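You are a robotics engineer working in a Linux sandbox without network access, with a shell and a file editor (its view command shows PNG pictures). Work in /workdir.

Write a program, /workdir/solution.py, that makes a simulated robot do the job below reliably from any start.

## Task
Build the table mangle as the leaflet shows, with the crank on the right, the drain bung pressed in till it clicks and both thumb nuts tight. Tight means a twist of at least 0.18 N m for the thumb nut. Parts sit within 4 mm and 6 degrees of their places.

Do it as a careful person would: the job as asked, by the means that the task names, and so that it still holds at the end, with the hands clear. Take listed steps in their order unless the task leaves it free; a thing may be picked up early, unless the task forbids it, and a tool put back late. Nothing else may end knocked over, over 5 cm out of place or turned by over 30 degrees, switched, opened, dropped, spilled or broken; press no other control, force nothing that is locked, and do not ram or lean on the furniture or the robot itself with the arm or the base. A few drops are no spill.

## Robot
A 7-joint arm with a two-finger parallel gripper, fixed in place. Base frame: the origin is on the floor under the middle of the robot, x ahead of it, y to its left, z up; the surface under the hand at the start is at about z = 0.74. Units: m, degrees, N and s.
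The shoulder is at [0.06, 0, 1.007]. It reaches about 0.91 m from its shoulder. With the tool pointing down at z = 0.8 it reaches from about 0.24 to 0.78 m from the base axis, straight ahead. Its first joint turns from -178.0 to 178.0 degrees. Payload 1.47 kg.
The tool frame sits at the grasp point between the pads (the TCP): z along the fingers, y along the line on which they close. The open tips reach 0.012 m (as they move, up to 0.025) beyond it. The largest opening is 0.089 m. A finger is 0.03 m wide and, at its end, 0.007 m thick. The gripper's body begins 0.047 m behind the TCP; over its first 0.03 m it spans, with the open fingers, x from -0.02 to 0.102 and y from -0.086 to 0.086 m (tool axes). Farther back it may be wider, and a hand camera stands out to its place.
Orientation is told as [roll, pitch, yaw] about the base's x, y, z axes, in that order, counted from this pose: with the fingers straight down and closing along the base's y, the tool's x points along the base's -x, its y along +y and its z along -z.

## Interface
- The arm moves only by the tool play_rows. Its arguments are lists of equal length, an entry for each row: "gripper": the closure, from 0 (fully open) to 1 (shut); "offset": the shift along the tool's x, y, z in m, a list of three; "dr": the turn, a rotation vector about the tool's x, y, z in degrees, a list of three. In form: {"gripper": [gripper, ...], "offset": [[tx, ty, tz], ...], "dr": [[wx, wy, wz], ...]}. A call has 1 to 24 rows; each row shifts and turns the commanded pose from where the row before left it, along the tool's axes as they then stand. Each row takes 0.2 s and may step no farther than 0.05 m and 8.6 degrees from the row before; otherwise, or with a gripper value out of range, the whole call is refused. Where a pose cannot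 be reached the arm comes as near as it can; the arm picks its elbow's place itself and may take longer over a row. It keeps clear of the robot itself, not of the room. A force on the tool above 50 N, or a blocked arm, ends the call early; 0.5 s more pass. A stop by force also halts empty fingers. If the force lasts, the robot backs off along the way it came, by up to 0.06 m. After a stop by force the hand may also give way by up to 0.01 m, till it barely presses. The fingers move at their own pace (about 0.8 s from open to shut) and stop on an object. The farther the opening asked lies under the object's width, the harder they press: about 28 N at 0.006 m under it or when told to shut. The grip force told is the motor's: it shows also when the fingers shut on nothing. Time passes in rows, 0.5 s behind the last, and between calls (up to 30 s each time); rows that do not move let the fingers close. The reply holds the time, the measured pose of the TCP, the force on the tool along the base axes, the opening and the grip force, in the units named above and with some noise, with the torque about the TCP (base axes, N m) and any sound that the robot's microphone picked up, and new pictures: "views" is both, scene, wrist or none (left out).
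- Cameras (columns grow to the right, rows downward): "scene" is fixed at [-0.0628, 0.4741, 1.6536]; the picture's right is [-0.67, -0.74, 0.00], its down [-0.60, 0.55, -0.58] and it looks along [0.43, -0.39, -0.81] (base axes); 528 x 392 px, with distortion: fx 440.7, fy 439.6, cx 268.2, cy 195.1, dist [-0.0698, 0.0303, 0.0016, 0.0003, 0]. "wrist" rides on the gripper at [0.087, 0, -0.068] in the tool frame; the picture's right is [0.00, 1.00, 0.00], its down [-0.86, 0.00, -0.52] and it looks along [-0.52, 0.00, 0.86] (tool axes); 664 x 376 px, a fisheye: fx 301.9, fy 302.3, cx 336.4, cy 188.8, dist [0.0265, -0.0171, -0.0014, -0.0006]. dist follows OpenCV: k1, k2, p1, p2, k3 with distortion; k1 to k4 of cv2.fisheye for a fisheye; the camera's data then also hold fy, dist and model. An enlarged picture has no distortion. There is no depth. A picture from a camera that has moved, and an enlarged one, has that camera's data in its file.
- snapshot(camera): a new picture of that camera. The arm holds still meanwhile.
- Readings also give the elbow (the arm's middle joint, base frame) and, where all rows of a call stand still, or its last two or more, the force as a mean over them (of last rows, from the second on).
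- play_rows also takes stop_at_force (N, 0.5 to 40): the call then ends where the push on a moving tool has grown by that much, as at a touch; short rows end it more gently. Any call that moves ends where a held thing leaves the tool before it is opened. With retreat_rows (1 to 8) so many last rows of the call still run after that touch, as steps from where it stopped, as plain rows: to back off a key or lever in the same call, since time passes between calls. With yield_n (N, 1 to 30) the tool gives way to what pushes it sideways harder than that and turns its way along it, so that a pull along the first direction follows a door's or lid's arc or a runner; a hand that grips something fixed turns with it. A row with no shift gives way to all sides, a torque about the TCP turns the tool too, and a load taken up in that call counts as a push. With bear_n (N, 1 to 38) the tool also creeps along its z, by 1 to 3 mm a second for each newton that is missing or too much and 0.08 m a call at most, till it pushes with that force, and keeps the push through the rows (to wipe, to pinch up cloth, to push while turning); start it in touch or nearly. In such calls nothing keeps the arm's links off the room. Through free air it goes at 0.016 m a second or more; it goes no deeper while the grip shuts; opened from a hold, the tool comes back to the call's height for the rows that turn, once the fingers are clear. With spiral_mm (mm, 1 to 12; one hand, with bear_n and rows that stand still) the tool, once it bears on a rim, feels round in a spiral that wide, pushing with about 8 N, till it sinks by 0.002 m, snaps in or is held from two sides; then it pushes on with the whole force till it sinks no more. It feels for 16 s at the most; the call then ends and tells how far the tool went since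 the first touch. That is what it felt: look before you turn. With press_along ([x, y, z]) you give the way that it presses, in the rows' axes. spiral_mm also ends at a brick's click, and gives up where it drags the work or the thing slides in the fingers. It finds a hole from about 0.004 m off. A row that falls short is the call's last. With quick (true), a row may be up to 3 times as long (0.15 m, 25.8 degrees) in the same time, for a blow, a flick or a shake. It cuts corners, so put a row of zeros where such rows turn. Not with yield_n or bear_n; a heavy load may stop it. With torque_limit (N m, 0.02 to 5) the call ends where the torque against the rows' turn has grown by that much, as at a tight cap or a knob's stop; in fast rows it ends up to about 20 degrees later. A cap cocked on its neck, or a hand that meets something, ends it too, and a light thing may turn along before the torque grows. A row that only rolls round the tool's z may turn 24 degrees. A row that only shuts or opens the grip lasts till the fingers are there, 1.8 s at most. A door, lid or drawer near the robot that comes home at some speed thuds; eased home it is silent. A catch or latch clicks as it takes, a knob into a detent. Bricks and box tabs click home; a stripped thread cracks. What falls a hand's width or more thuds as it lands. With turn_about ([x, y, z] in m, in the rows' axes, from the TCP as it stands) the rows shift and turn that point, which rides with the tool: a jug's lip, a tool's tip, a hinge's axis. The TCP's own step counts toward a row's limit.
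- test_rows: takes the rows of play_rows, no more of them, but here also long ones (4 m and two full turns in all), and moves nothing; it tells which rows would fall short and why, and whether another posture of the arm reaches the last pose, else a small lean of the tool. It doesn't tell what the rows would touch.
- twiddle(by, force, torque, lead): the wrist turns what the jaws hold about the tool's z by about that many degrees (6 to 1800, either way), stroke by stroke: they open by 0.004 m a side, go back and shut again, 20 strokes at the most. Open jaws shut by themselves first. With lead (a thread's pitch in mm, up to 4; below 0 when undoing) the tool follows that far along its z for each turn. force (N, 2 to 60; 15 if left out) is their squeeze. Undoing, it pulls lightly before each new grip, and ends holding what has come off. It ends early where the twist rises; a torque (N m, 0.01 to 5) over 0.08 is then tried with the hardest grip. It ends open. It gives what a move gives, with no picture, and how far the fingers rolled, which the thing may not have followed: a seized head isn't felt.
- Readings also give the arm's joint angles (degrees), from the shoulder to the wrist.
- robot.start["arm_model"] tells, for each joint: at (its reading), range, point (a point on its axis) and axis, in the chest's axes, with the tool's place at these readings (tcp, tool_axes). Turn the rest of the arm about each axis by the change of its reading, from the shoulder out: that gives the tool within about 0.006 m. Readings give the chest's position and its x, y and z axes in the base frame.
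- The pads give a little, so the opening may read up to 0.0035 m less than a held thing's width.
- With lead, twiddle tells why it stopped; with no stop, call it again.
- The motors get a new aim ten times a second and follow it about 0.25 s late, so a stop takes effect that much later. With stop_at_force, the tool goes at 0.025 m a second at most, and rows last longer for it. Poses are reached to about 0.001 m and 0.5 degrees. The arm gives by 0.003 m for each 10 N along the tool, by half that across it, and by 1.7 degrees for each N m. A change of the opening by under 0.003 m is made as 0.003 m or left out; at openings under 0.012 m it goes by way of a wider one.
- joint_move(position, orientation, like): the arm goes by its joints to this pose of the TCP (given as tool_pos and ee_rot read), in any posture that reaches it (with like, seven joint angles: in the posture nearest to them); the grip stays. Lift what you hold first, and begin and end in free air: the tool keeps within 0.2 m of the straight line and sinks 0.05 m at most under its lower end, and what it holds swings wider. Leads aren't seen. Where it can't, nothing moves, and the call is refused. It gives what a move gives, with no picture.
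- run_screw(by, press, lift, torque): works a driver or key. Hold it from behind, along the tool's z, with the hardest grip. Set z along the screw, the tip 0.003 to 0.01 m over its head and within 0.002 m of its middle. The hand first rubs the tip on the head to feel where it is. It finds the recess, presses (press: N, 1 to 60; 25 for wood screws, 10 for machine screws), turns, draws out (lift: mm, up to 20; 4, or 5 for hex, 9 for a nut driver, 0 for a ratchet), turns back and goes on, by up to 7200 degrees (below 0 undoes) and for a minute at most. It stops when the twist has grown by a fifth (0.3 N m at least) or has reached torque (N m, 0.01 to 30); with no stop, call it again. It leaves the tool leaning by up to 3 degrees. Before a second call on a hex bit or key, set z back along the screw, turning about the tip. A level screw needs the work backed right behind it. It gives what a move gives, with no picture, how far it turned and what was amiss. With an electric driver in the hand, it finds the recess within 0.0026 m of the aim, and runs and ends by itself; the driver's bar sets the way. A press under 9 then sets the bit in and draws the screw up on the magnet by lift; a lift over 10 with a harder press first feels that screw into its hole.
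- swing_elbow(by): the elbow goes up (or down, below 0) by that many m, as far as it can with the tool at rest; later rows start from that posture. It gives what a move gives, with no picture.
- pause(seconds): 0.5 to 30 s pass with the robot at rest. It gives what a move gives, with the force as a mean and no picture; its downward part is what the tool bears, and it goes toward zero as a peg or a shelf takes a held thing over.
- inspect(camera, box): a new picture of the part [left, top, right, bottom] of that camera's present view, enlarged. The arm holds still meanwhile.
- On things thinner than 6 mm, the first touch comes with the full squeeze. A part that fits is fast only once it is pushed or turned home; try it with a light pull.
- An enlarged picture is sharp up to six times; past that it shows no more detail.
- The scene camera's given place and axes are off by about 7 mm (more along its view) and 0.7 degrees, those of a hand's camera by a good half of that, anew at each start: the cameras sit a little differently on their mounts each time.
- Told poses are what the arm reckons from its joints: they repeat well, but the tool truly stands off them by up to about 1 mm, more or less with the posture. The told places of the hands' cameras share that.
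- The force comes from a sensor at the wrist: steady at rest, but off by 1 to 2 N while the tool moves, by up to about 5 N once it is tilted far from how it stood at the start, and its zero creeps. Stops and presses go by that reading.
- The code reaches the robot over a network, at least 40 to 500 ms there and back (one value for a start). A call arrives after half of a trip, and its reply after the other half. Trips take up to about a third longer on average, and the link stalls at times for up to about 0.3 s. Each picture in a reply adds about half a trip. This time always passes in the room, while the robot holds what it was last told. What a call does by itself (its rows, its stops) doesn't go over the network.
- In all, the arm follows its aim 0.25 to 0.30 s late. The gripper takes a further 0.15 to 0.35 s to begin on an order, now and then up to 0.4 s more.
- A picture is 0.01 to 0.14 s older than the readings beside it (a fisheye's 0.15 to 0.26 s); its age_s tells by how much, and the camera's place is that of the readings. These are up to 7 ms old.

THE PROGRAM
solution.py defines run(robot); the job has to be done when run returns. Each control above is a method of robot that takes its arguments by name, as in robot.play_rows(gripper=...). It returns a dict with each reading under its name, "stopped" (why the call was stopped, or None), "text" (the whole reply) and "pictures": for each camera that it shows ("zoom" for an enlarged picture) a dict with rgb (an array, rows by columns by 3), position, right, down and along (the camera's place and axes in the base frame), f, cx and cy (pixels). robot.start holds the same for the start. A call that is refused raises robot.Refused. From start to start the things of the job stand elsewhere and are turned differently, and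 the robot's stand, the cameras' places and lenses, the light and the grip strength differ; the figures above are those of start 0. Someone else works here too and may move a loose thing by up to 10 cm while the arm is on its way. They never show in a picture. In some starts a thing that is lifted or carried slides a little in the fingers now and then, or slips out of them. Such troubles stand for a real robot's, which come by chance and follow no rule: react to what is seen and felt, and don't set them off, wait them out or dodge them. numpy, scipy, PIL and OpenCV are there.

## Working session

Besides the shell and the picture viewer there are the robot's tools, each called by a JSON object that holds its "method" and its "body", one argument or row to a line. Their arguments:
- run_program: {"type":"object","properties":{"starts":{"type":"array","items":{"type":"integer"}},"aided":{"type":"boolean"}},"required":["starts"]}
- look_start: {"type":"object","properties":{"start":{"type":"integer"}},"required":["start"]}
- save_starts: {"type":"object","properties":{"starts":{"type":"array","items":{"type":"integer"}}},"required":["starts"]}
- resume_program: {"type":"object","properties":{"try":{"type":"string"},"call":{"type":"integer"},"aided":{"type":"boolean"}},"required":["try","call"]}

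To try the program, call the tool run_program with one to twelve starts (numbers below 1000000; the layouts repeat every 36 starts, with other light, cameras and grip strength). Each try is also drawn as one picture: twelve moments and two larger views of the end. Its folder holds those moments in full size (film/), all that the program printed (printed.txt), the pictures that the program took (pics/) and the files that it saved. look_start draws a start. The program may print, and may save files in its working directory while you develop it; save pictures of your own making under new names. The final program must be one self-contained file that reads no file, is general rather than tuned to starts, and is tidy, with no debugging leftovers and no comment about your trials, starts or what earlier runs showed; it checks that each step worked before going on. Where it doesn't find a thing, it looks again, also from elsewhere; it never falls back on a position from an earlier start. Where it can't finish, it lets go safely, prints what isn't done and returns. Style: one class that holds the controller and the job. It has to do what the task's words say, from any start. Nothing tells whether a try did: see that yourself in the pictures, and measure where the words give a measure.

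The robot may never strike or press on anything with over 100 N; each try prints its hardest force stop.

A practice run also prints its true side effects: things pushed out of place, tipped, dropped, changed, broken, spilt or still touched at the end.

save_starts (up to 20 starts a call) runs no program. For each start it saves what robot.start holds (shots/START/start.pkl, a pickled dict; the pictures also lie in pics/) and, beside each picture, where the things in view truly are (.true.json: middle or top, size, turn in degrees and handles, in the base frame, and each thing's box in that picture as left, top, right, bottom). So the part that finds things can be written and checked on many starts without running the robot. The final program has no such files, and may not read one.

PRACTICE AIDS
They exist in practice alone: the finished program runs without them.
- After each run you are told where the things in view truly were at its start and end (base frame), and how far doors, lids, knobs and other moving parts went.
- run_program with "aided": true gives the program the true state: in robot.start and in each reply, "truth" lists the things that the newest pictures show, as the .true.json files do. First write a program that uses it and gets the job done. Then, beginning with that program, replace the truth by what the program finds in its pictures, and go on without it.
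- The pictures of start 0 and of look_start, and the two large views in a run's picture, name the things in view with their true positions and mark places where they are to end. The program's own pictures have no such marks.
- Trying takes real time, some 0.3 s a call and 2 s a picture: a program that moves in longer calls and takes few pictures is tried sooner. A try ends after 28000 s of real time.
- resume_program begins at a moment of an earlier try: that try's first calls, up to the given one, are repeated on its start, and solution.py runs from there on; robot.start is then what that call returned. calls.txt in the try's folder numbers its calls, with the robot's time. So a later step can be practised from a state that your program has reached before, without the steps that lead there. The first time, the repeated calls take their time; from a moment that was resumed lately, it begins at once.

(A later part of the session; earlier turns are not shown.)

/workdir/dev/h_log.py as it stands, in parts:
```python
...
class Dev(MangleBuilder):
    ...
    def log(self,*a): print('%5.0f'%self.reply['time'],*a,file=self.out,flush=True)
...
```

```bash
cd /workdir; cat > dev/sum.sh <<'EOF'
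#!/bin/bash
# usage: sum.sh NNN [width lines]: troubles of a batch
cd /workdir; for d in runs/$1*; do echo "--- $d $(tail -1 $d/log.txt)"; grep 'SAY\|SLIP\|leant\|PUSH\|PRESS\|Error\|ROBOT [^hf]' $d/log.txt | grep -v "slipped out\|ROBOT stopped: the push\|ROBOT touch\|held thing left\|twist at the wrist\|had to be pushed\|the push on the tool" | sed 's/SAY Trouble: //; s/after [0-9.]* s, [0-9]* mm//; s/  */ /g' | cut -c1-${2:-130} | head -${3:-14}; done
EOF
dev/sum.sh 041 130 16
```

```text
--- runs/041_start59  1564 mem 338 cpu 647
 358 SLIP crank roller [225.8 -104.7 57.8 | -19.0 -0.0 -0.2] call 160
 525 SLIP plain roller [-29.2 116.6 77.0 | 0.2 0.3 179.8] call 230
 677 SLIP block [-104.4 0.1 185.7 | -0.1 0.0 -0.2] call 302
 815 PUSH aside [-39.2 167.9 10.0 | -52.7 -55.3 -75.4] ('tool', '[1.7 181.4 41.0 | -78.7 -136.3 -17.5]', array([-39., -22., 0.])) 
 879 ROBOT stopped in row 12: the force on the tool passed its limit at 69 N (the readings are from after the stop); the commanded
 879 stopped in row 12: the force on the tool passed its limit at 69 N (the readings are from after the stop); the commanded pose 
 919 ROBOT stopped in row 12: the force on the tool passed its limit at 62 N (the readings are from after the stop); the commanded
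 919 stopped in row 12: the force on the tool passed its limit at 62 N (the readings are from after the stop); the commanded pose 
 954 ROBOT stopped in row 12: the force on the tool passed its limit at 67 N (the readings are from after the stop); the commanded
 954 stopped in row 12: the force on the tool passed its limit at 67 N (the readings are from after the stop); the commanded pose 
 1043 PUSH aside [-55.7 166.9 10.9 | -59.8 58.2 76.9] ('tool', '[-85.5 189.3 51.7 | -40.4 150.3 9.0]', array([ 23., -39., 0.])) 3.
 1109 ROBOT stopped in row 12: the force on the tool passed its limit at 62 N (the readings are from after the stop); the commande
 1109 stopped in row 12: the force on the tool passed its limit at 62 N (the readings are from after the stop); the commanded pose
 1150 ROBOT stopped in row 12: the force on the tool passed its limit at 65 N (the readings are from after the stop); the commande
 1150 stopped in row 12: the force on the tool passed its limit at 65 N (the readings are from after the stop); the commanded pose
 1251 PUSH aside [-55.6 167.8 11.6 | -59.8 -62.2 -73.1] None 6.7s
--- runs/041_start60   628 mem 339 cpu 77
 82 SLIP pan [-301.0 -47.9 116.2 | -0.2 0.3 152.0] call 40
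 436 SLIP crank roller [260.7 103.5 102.4 | -19.8 -0.4 0.1] call 217
 563 the crank roller is not in its place. pic 63 call 271
 570 the crank roller was not found. pic 63 call 275
 576 the crank roller was not found. pic 63 call 279
 582 the crank roller was not found. pic 63 call 283
 588 the crank roller was not found. pic 63 call 287
 593 the crank roller was not found. pic 63 call 291
 599 the crank roller was not found. pic 63 call 295
 605 the crank roller was not found. pic 63 call 299
 610 the crank roller was not found. pic 63 call 303
 616 the crank roller was not found. pic 63 call 307
 622 the crank roller was not found. pic 63 call 311
 622 SAY Stopped: a step went wrong too often. Not done: the crank roller, the plain roller, the left pressure block, the right pr
--- runs/041_start61  1231 mem 339 cpu 82
 891 SLIP guard [81.4 113.9 55.2 | -9.2 -0.1 -0.1] call 400
 964 the arm fell short. pic 83 call 428
 993 the arm fell short. pic 84 call 440
 1020 the arm fell short. pic 85 call 451
 1041 ROBOT stopped in row 4: the force on the tool passed its limit at 50 N (the readings are from after the stop); the commanded
 1041 stopped in row 4: the force on the tool passed its limit at 50 N (the readings are from after the stop); the commanded pose 
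 1070 the arm fell short. pic 87 call 471
 1091 ROBOT stopped in row 3: the force on the tool passed its limit at 50 N (the readings are from after the stop); the commanded
 1091 stopped in row 3: the force on the tool passed its limit at 50 N (the readings are from after the stop); the commanded pose 
 1117 the arm fell short. pic 89 call 490
 1143 the arm fell short. pic 90 call 501
 1170 the arm fell short. pic 91 call 512
 1197 the arm fell short. pic 92 call 523
 1221 the arm fell short. pic 93 call 533
 1221 SAY Stopped: a step went wrong too often. Not done: the splash guard. pic 93 call 533
--- runs/041_start62  2154 mem 339 cpu 1369
 65 the pan is not where it was. pic 11 call 25
 365 SLIP bearing [44.3 -92.1 137.3 | 0.1 -0.2 60.1] call 162
 456 SLIP bearing [72.6 -48.6 207.9 | -0.3 0.1 32.5] call 195
 547 PUSH aside [-104.7 0.0 50.8 | 0.0 0.0 179.3] None 0.5s
 547 the hand has no room to get at the bearing. pic 57 call 219
 647 PUSH aside [-104.5 0.3 51.4 | 0.0 0.0 -0.0] None 0.5s
 647 the hand has no room to get at the bearing. pic 66 call 244
 807 PUSH aside [-104.4 0.3 51.2 | -0.0 -0.0 -179.5] None 1.0s
 807 the hand has no room to get at the bearing. pic 81 call 281
 967 PUSH aside [-104.5 0.4 51.4 | -0.0 -0.0 -179.9] None 0.7s
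 967 the hand has no room to get at the bearing. pic 96 call 318
 1054 PUSH aside [-104.2 0.2 51.7 | -0.0 -0.0 -179.9] None 0.4s
 1054 the hand has no room to get at the bearing. pic 105 call 342
 1143 PUSH aside [-104.3 0.2 51.4 | -0.0 -0.0 -179.7] None 0.7s
 1143 the hand has no room to get at the bearing. pic 114 call 366
 1434 PUSH aside [-104.6 0.4 51.6 | 0.0 0.0 0.5] None 0.5s
--- runs/041_start63  1698 mem 339 cpu 248
 260 SLIP bearing [-91.0 109.8 55.2 | 0.1 0.0 0.3] call 129
 430 SLIP crank roller [234.1 -51.7 204.6 | -24.3 0.4 0.0] call 205
 842 SLIP spring [287.9 -17.5 77.2 | 0.4 -0.0 63.4] call 381
 945 ROBOT out of reach, approached as far as the arm can: row 1 [44.2 -23.5 206.1 | -19.1 -178.9 0.1] [-82.6, 19.0, 135.4, 132.5,
 1010 the spring is not where it was. pic 112 call 438
 1078 the spring is not where it was. pic 122 call 463
 1145 the spring is not where it was. pic 132 call 489
 1268 ROBOT the wrist leant on something, up to 52 N / stopped in row 18: the arm was blocked (hand on something outside); the com
 1268 stopped in row 18: the arm was blocked (hand on something outside); the commanded pose is now the measured one. pic 148 call
 1269 ROBOT the wrist leant on something, up to 10 N [331.6 -24.9 132.6 | 146.3 -44.8 68.0] [-79.2, -71.2, 95.6, 118.7, 25.0, 60.0
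 1391 SLIP bar [-275.7 119.4 39.2 | 0.1 -0.3 180.0] call 589
 1466 SLIP bar [-275.3 119.9 44.3 | -0.2 -0.0 -180.0] call 623
 1690 SAY The mangle is built. pic 194 call 736
--- runs/041_start64  3106 mem 339 cpu 209
 96 SLIP pan [-244.8 107.3 76.2 | 0.1 0.2 -0.1] call 40
 776 the bung does not go in. pic 87 call 343
 1000 the bung does not go in. pic 104 call 458
 1218 the bung does not go in. pic 121 call 571
 1432 the bung does not go in. pic 138 call 681
 1634 the bung does not go in. pic 155 call 786
 1712 SLIP bung [-181.9 -25.7 130.7 | 13.1 -45.2 95.8] call 821
 2018 the bung does not go in. pic 190 call 968
 2238 the bung does not go in. pic 207 call 1081
 2325 the fingers missed the bung. pic 214 call 1119
 2635 the bung does not go in. pic 242 call 1264
 2846 the bung does not go in. pic 259 call 1372
 3075 the bung does not go in. pic 276 call 1490
 3075 SAY Stopped: a step went wrong too often. Not done: the drain bung, the left bearing, the right bearing, the crank roller, t
--- runs/041_start65  1336 mem 339 cpu 156
 85 SLIP pan [-119.6 134.8 116.0 | 0.2 -0.0 -0.0] call 40
 306 SLIP bearing [-125.6 54.5 202.1 | 0.1 0.0 0.0] call 145
 712 SLIP block [231.1 7.3 107.7 | -0.1 0.1 -0.0] call 326
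 916 SLIP spring [-31.4 103.5 55.1 | 0.2 0.0 91.3] call 413
 1326 SAY The mangle is built. pic 129 call 623
--- runs/041_start66  1560 mem 339 cpu 200
 74 SLIP pan [-257.7 54.2 75.1 | 0.3 0.1 -0.0] call 37
 209 SLIP bung [-31.6 -79.8 179.4 | 5.0 -60.6 74.4] call 105
 482 SLIP bearing [129.8 124.1 94.8 | 0.3 0.2 78.5] call 244
 796 SLIP block [-132.8 73.8 199.8 | -0.1 -0.3 -0.0] call 391
 1173 SLIP guard [81.0 112.3 56.6 | -10.4 0.2 -0.1] call 589
 1237 the fingers met something at the guard. pic 131 call 617
 1266 the arm fell short. pic 135 call 630
 1268 ROBOT stopped in row 5: the force on the tool passed its limit at 52 N (the readings are from after the stop); the commanded
 1294 the arm fell short. pic 139 call 644
 1296 ROBOT stopped in row 1: the force on the tool passed its limit at 76 N (the readings are from after the stop); the commanded
 1360 the fingers missed the guard. pic 148 call 678
 1417 ROBOT stopped in row 4: the force on the tool passed its limit at 50 N (the readings are from after the stop); the commanded
 1417 stopped in row 4: the force on the tool passed its limit at 50 N (the readings are from after the stop); the commanded pose 
 1441 the arm fell short. pic 158 call 714
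 1467 the arm fell short. pic 159 call 725
 1486 ROBOT stopped in row 3: the force on the tool passed its limit at 50 N (the readings are from after the stop); the commanded
```

```bash
cd /workdir; stat -c '%y %n' runs/041*/log.txt | cut -c12-19,36-; f(){ sed -n "/$2/,\$p" runs/041_start$1/log.txt | grep -v "   frame\|stock\|carried" | sed 's/  */ /g' | cut -c1-${4:-150} | head -$3; echo; }; f 61 "SLIP guard" 22; f 60 "SLIP crank" 26; f 64 "SLIP pan" 22
```

```text
09:28:01 runs/041_start59/log.txt
09:03:18 runs/041_start60/log.txt
09:14:28 runs/041_start61/log.txt
09:43:54 runs/041_start62/log.txt
09:23:55 runs/041_start63/log.txt
09:59:21 runs/041_start64/log.txt
09:18:42 runs/041_start65/log.txt
09:22:01 runs/041_start66/log.txt
 891 SLIP guard after 10.3 s, 226 mm [81.4 113.9 55.2 | -9.2 -0.1 -0.1] call 400
 891 FORGET guard [81.4 113.9 55.2 | -9.2 -0.1 -0.1] pic 74 merit 0.84 firm 0.85
 891 SAY Trouble: the guard slipped out of the fingers. pic 74 call 400
 906 seat guard pic 75 merit 0.09 sup 0.38 n 221 off 5.0 [0.9 62.6 12.6 | -0.4 -0.1 0.9]
 926 match guard 1.65 sup 0.96 n 824 [132.1 188.3 10.2 | 89.6 -6.5 1.2] pics [76, 77, 78, 79]
 943 FORGET guard [132.1 188.3 10.2 | 89.6 -6.5 1.2] pic 82 merit 1.48 firm 0.83
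 943 match guard 1.59 sup 0.95 n 858 [129.0 128.1 8.8 | -0.5 123.6 123.8] pics [80, 81, 82]
 950 plan None 0.0s
 950 plan None 0.0s
 950 plan None 0.0s
 950 plan cost 15.2 lift 0.0 take [129.0 128.1 8.8 | -89.8 -0.4 -5.6] grip [33.6 -21.4 30.0 | 10.7 -122.0 -122.0] 1.1s
 964 SAY Trouble: the arm fell short. pic 83 call 428
 980 plan None 0.0s
 980 plan None 0.0s
 980 plan None 0.0s
 980 plan cost 16.1 lift 0.0 take [129.0 128.1 8.8 | -89.8 -0.4 -5.6] grip [33.6 -21.4 30.0 | 10.7 -122.0 -122.0] 1.1s
 993 SAY Trouble: the arm fell short. pic 84 call 440
 1007 plan None 0.0s
 1007 plan None 0.0s
 1007 plan None 0.0s
 1007 plan cost 15.4 lift 0.0 take [129.0 128.1 8.8 | -89.8 -0.4 -5.6] grip [33.6 -21.4 30.0 | -89.8 -7.9 7.9] 1.6s
 1020 SAY Trouble: the arm fell short. pic 85 call 451

 436 SLIP crank roller after 8.3 s, 386 mm [260.7 103.5 102.4 | -19.8 -0.4 0.1] call 217
 436 FORGET crank roller [260.7 103.5 102.4 | -19.8 -0.4 0.1] pic 47 merit 0.69 firm 0.89
 436 SAY Trouble: the crank roller slipped out of the fingers. pic 47 call 217
 450 seat crank roller pic 48 merit 0.10 sup 0.33 n 484 off 4.9 [-3.4 4.1 69.1 | -20.0 0.6 -0.8]
 465 match crank roller 0.58 sup 0.80 n 1067 [243.9 12.2 20.9 | 64.0 -0.3 -2.4] pics [49, 50, 51, 52]
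 465 match crank roller 0.50 sup 0.82 n 573 [243.8 12.7 22.4 | 0.3 47.0 171.9] pics [49, 50, 51, 52]
 492 FORGET crank roller [243.9 12.2 20.9 | 64.0 -0.3 -2.4] pic 55 merit 0.22 firm 0.25
 492 match crank roller 0.53 sup 0.72 n 1383 [243.3 13.0 21.1 | 63.3 -1.8 -1.0] pics [53, 54, 55]
 499 FORGET block [359.8 15.3 0.6 | -0.0 -0.0 -179.8] pic 56 merit 0.12 firm 0.50
 514 plan cost 2.6 lift 0.0 take [243.3 13.0 21.1 | 63.3 -1.8 -1.0] grip [-26.0 4.5 2.6 | 120.0 0.0 0.0] 0.3s
 525 sink 72.0 left 0.0 F [-0.7 -0.7 0.4] 
 529 picked pic 61 merit 0.60 firm 0.79 moved [0.4 2.7 0.6 | -0.8 0.3 -0.5] gap 44.0 F [-0.4 -0.5 -4.4] grip 27.4
 539 hold crank roller pic 62 0.85 185 [ 0.1 -0.1 0.8] [ 0. -0.2 0.5]
 547 settle [-0.8 0.4 0.3] 8
 554 sink 121.7 left 0.0 F [-1.1 -1.8 1. ] [0.9 1.1 70.3 | 60.1 -0.4 0.4]
 563 seat crank roller pic 63 merit 0.24 sup 0.47 n 346 off 1.5 [1.3 0.7 69.3 | -20.0 -0.2 0.2]
 563 SAY Trouble: the crank roller is not in its place. pic 63 call 271
 570 SAY Trouble: the crank roller was not found. pic 63 call 275
 576 SAY Trouble: the crank roller was not found. pic 63 call 279
 582 SAY Trouble: the crank roller was not found. pic 63 call 283
 588 SAY Trouble: the crank roller was not found. pic 63 call 287
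 593 SAY Trouble: the crank roller was not found. pic 63 call 291
 599 SAY Trouble: the crank roller was not found. pic 63 call 295
 605 SAY Trouble: the crank roller was not found. pic 63 call 299
 610 SAY Trouble: the crank roller was not found. pic 63 call 303
 616 SAY Trouble: the crank roller was not found. pic 63 call 307

 96 SLIP pan after 8.9 s, 232 mm [-244.8 107.3 76.2 | 0.1 0.2 -0.1] call 40
 96 FORGET pan [-244.8 107.3 76.2 | 0.1 0.2 -0.1] pic 11 merit 0.85 firm 0.77
 96 SAY Trouble: the pan slipped out of the fingers. pic 11 call 40
 109 seat pan pic 12 merit 0.07 sup 0.23 n 744 off 3.2 [3.0 0.7 13.9 | -0.1 -0.1 0.2]
 129 FORGET plain roller [-270.2 40.1 27.9 | 0.0 -0.0 0.0] pic 16 merit 0.26 firm 0.52
 129 match pan 1.04 sup 0.83 n 1110 [-251.1 76.7 12.0 | 150.4 -3.6 -2.6] pics [13, 14, 15, 16]
 178 match plain roller 0.33 sup 0.61 n 1255 [-270.3 39.8 27.7 | 0.0 -0.2 0.2] pics [18, 19, 20, 21, 22, 23, 24, 25]
 178 match plain roller 0.33 sup 0.63 n 1261 [-270.4 39.8 27.8 | 0.0 -0.2 0.2] pics [18, 19, 20, 21, 22, 23, 24, 25]
 192 FORGET pan [-251.1 76.7 12.0 | 150.4 -3.6 -2.6] pic 27 merit 0.14 firm 0.14
 196 match plain roller 0.30 sup 0.59 n 1241 [-270.1 39.9 28.2 | 0.0 -0.1 0.2] pics [21, 22, 23, 24, 25, 26, 27, 28]
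 196 match pan 0.55 sup 0.65 n 2031 [-258.9 72.3 19.4 | -33.2 -3.0 -2.9] pics [21, 22, 23, 24, 25, 26, 27, 28]
 196 match pan 0.54 sup 0.63 n 1015 [-255.6 98.6 -15.2 | 3.3 124.9 127.3] pics [21, 22, 23, 24, 25, 26, 27, 28]
 196 match pan 0.32 sup 0.53 n 417 [-99.5 -66.9 156.5 | 82.8 2.2 -7.5] pics [21, 22, 23, 24, 25, 26, 27, 28]
 227 match plain roller 0.60 sup 0.81 n 932 [-270.4 39.8 27.6 | 0.0 -0.1 0.1] pics [24, 25, 26, 27, 28, 29, 30, 31]
 227 match plain roller 0.53 sup 0.78 n 845 [-270.4 39.8 27.7 | 0.0 -0.2 0.1] pics [24, 25, 26, 27, 28, 29, 30, 31]
 246 FORGET pan [-258.9 72.3 19.4 | -33.2 -3.0 -2.9] pic 34 merit 0.45 firm 0.71
 246 match pan 0.85 sup 0.83 n 2462 [-253.7 71.3 31.5 | -34.5 -1.0 -2.5] pics [32, 33, 34]
 257 ends pic 36 [-253.2 72.0 31.6 | -34.2 -0.5 -2.6]
 257 plan None 0.0s
 257 move aside [-253.2 72.0 31.6 | -34.2 -0.5 -2.6] -> ('[-300.0 -85.0 0.0 | 0.0 0.0 -0.0]', 'tool', '[-166.8 77.5 65.6 | 127.1 122.0 -3.4]') 2.4s
 268 sink 38.1 left 0.0 F [0.2 0. 2.6] 
 272 picked pic 37 merit 0.81 firm 0.84 moved [-0.6 -0.4 -0.6 | -0.0 -0.4 -0.1] gap 2.8 F [-0.7 -0.4 -0.9] grip 25.4
```

```bash
cd /workdir; cat dev/build.sh; dev/build.sh; wc solution.py src/*; tail -20 solution.py
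```

```text
#!/bin/bash
# usage: build.sh harness.py  (no argument: the final program)
cd /workdir; cat src/[a-y]_*.py > dev/core.py
if [ -n "$1" ]; then cat dev/core.py dev/$1 > solution.py; else cat dev/core.py src/z_run.py > solution.py; fi
python3 -m py_compile solution.py && python3 -m pyflakes solution.py 2>/dev/null | head; wc -l solution.py
2014 solution.py
  2014  12858 104345 solution.py
   173    895   7071 src/a_geometry.py
   213   1365   9676 src/b_models.py
   264   1737  13730 src/c_vision.py
   176   1280   8815 src/d_arm.py
   953   6215  53162 src/e_class.py
   230   1362  11815 src/f_job.py
     5      4     76 src/z_run.py
  4028  25716 208690 total
            self.clear_hand()
        except (RuntimeError, self.robot.Refused) as trouble:
            print(f"Trouble while withdrawing: {trouble}.")

    def build(self):
        steps = self.steps()
        try:
            self.survey()
            while steps:
                self.persist(*steps[0][1:])
                del steps[0]
            print("The mangle is built.")
        except (RuntimeError, self.robot.Refused) as trouble:
            print(f"Stopped: {trouble}. Not done: {', '.join(name for name, _, _ in steps)}.")
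        self.withdraw()


def run(robot):
    cv2.setNumThreads(1)
    MangleBuilder(robot).build()
```

{"method": "run_program", "body": {
  "starts": [67,68,69]
}}

```text
start 67: the program ran to its end; ended at 1498 s after 597 calls; force stops 0; side effects: none; picture: runs/042_start67/film.png
truly, at the start (base frame, m): drip pan middle [0.41, 0.291, 0.759], turned 86.0 degrees; crank roller middle [0.419, -0.272, 0.771], turned 0.0 degrees; plain roller middle [0.55, 0.25, 0.776], turned 0.0 degrees; bronze bearing middle [0.525, -0.2, 0.762], turned -90.0 degrees; pressure block middle [0.54, -0.326, 0.765], turned -106.0 degrees; pressure spring middle [0.571, -0.18, 0.76], turned -50.0 degrees; bronze bearing middle [0.525, -0.26, 0.762], turned -90.0 degrees; pressure block middle [0.49, -0.367, 0.765], turned -180.0 degrees; pressure spring middle [0.577, -0.256, 0.76], turned -163.0 degrees; top bar middle [0.63, 0.255, 0.763], turned -90.0 degrees; splash guard middle [0.665, -0.29, 0.779], turned -90.0 degrees; thumb nut middle [0.628, -0.257, 0.757], turned 154.0 degrees; thumb nut middle [0.622, -0.371, 0.757], turned -72.0 degrees; drain bung middle [0.389, 0.033, 0.757], turned 173.0 degrees; mangle frame middle [0.514, -0.02, 0.846], turned -90.0 degrees; mangle board middle [0.53, -0.02, 0.751], turned -90.0 degrees
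truly, at the end (base frame, m): drip pan middle [0.51, -0.021, 0.773], turned -90.0 degrees; crank roller middle [0.509, -0.045, 0.803], turned 180.0 degrees; plain roller middle [0.509, -0.02, 0.861], turned 0.0 degrees; bronze bearing middle [0.51, -0.126, 0.812], turned -90.0 degrees; pressure block middle [0.51, 0.085, 0.889], turned -90.0 degrees; pressure spring middle [0.512, 0.085, 0.907], turned -25.0 degrees; bronze bearing middle [0.51, 0.085, 0.812], turned -90.0 degrees; pressure block middle [0.51, -0.125, 0.889], turned 90.0 degrees; pressure spring middle [0.511, -0.124, 0.907], turned -149.0 degrees; top bar middle [0.51, -0.021, 0.926], turned -90.0 degrees; splash guard middle [0.568, -0.02, 0.793], turned -90.0 degrees; thumb nut middle [0.53, -0.125, 0.94], turned 151.0 degrees; thumb nut middle [0.49, 0.085, 0.94], turned -98.0 degrees; drain bung middle [0.481, -0.076, 0.776], turned 39.0 degrees; mangle frame middle [0.514, -0.02, 0.846], turned -90.0 degrees; mangle board middle [0.53, -0.02, 0.751], turned -90.0 degrees
Trouble: the crank roller slipped out of the fingers.
Trouble: the block slipped out of the fingers.
Trouble: the block slipped out of the fingers.
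Trouble: the bar slipped out of the fingers.
The mangle is built.

start 68: the program ran to its end; ended at 1087 s after 403 calls; force stops 0; side effects: none; picture: runs/042_start68/film.png
truly, at the start (base frame, m): drip pan middle [0.48, 0.22, 0.759], turned -90.0 degrees; crank roller middle [0.469, -0.322, 0.771], turned 0.0 degrees; plain roller middle [0.6, 0.2, 0.776], turned 0.0 degrees; bronze bearing middle [0.575, -0.25, 0.762], turned -90.0 degrees; pressure block middle [0.598, -0.373, 0.765], turned -144.0 degrees; pressure spring middle [0.676, -0.25, 0.76], turned 107.0 degrees; bronze bearing middle [0.593, -0.3, 0.762], turned -40.0 degrees; pressure block middle [0.575, -0.43, 0.765], turned -90.0 degrees; pressure spring middle [0.69, -0.31, 0.76], turned 73.0 degrees; top bar middle [0.68, 0.205, 0.763], turned -90.0 degrees; splash guard middle [0.715, -0.34, 0.779], turned -90.0 degrees; thumb nut middle [0.645, -0.37, 0.757], turned -90.0 degrees; thumb nut middle [0.645, -0.43, 0.757], turned -90.0 degrees; drain bung middle [0.448, 0.013, 0.757], turned 161.0 degrees; mangle frame middle [0.564, -0.07, 0.846], turned -90.0 degrees; mangle board middle [0.58, -0.07, 0.751], turned -90.0 degrees
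truly, at the end (base frame, m): drip pan middle [0.56, -0.071, 0.773], turned -90.0 degrees; crank roller middle [0.56, -0.097, 0.803], turned 180.0 degrees; plain roller middle [0.56, -0.07, 0.862], turned -180.0 degrees; bronze bearing middle [0.56, -0.175, 0.812], turned -90.0 degrees; pressure block middle [0.56, -0.175, 0.889], turned -90.0 degrees; pressure spring middle [0.56, 0.034, 0.907], turned 145.0 degrees; bronze bearing middle [0.56, 0.035, 0.812], turned -90.0 degrees; pressure block middle [0.56, 0.035, 0.889], turned -90.0 degrees; top bar middle [0.56, -0.069, 0.926], turned -90.0 degrees; splash guard middle [0.618, -0.071, 0.793], turned -90.0 degrees; thumb nut middle [0.54, 0.035, 0.94], turned -104.0 degrees; thumb nut middle [0.581, -0.175, 0.94], turned -108.0 degrees; drain bung middle [0.532, -0.126, 0.776], turned 41.0 degrees; mangle frame middle [0.564, -0.07, 0.846], turned -90.0 degrees; mangle board middle [0.58, -0.07, 0.751], turned -90.0 degrees
The mangle is built.

start 69: the program ran to its end; ended at 1633 s after 525 calls; force stops 0; side effects: none; picture: runs/042_start69/film.png
truly, at the start (base frame, m): drip pan middle [0.364, 0.301, 0.759], turned -92.0 degrees; crank roller middle [0.319, -0.272, 0.771], turned 0.0 degrees; plain roller middle [0.45, 0.25, 0.776], turned 0.0 degrees; bronze bearing middle [0.409, -0.214, 0.762], turned 37.0 degrees; pressure block middle [0.415, -0.338, 0.765], turned -179.0 degrees; pressure spring middle [0.508, -0.228, 0.76], turned 135.0 degrees; bronze bearing middle [0.425, -0.26, 0.762], turned -90.0 degrees; pressure block middle [0.415, -0.383, 0.765], turned -167.0 degrees; pressure spring middle [0.477, -0.3, 0.76], turned 152.0 degrees; top bar middle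 [0.53, 0.255, 0.763], turned -90.0 degrees; splash guard middle [0.565, -0.29, 0.779], turned -90.0 degrees; thumb nut middle [0.524, -0.333, 0.757], turned -117.0 degrees; thumb nut middle [0.469, -0.366, 0.757], turned 47.0 degrees; drain bung middle [0.308, 0.009, 0.757], turned 176.0 degrees; mangle frame middle [0.414, -0.02, 0.846], turned -90.0 degrees; mangle board middle [0.43, -0.02, 0.751], turned -90.0 degrees
truly, at the end (base frame, m): drip pan middle [0.41, -0.02, 0.773], turned -90.0 degrees; crank roller middle [0.407, -0.046, 0.803], turned 180.0 degrees; plain roller middle [0.41, -0.02, 0.862], turned 0.0 degrees; bronze bearing middle [0.41, 0.085, 0.812], turned 90.0 degrees; pressure block middle [0.41, -0.125, 0.889], turned -90.0 degrees; pressure spring middle [0.411, 0.085, 0.907], turned 159.0 degrees; bronze bearing middle [0.41, -0.125, 0.812], turned -90.0 degrees; pressure block middle [0.41, 0.085, 0.889], turned -90.0 degrees; pressure spring middle [0.41, -0.126, 0.907], turned 78.0 degrees; top bar middle [0.409, -0.02, 0.926], turned -90.0 degrees; splash guard middle [0.469, -0.021, 0.793], turned -90.0 degrees; thumb nut middle [0.431, -0.125, 0.94], turned -136.0 degrees; thumb nut middle [0.39, 0.085, 0.943], turned -104.0 degrees; drain bung middle [0.381, -0.075, 0.776], turned 19.0 degrees; mangle frame middle [0.414, -0.02, 0.846], turned -90.0 degrees; mangle board middle [0.43, -0.02, 0.751], turned -90.0 degrees
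Trouble: the fingers missed the bearing.
Trouble: the block slipped out of the fingers.
Trouble: the block slipped out of the fingers.
Trouble: the nut does not tighten.
The mangle is built.
```

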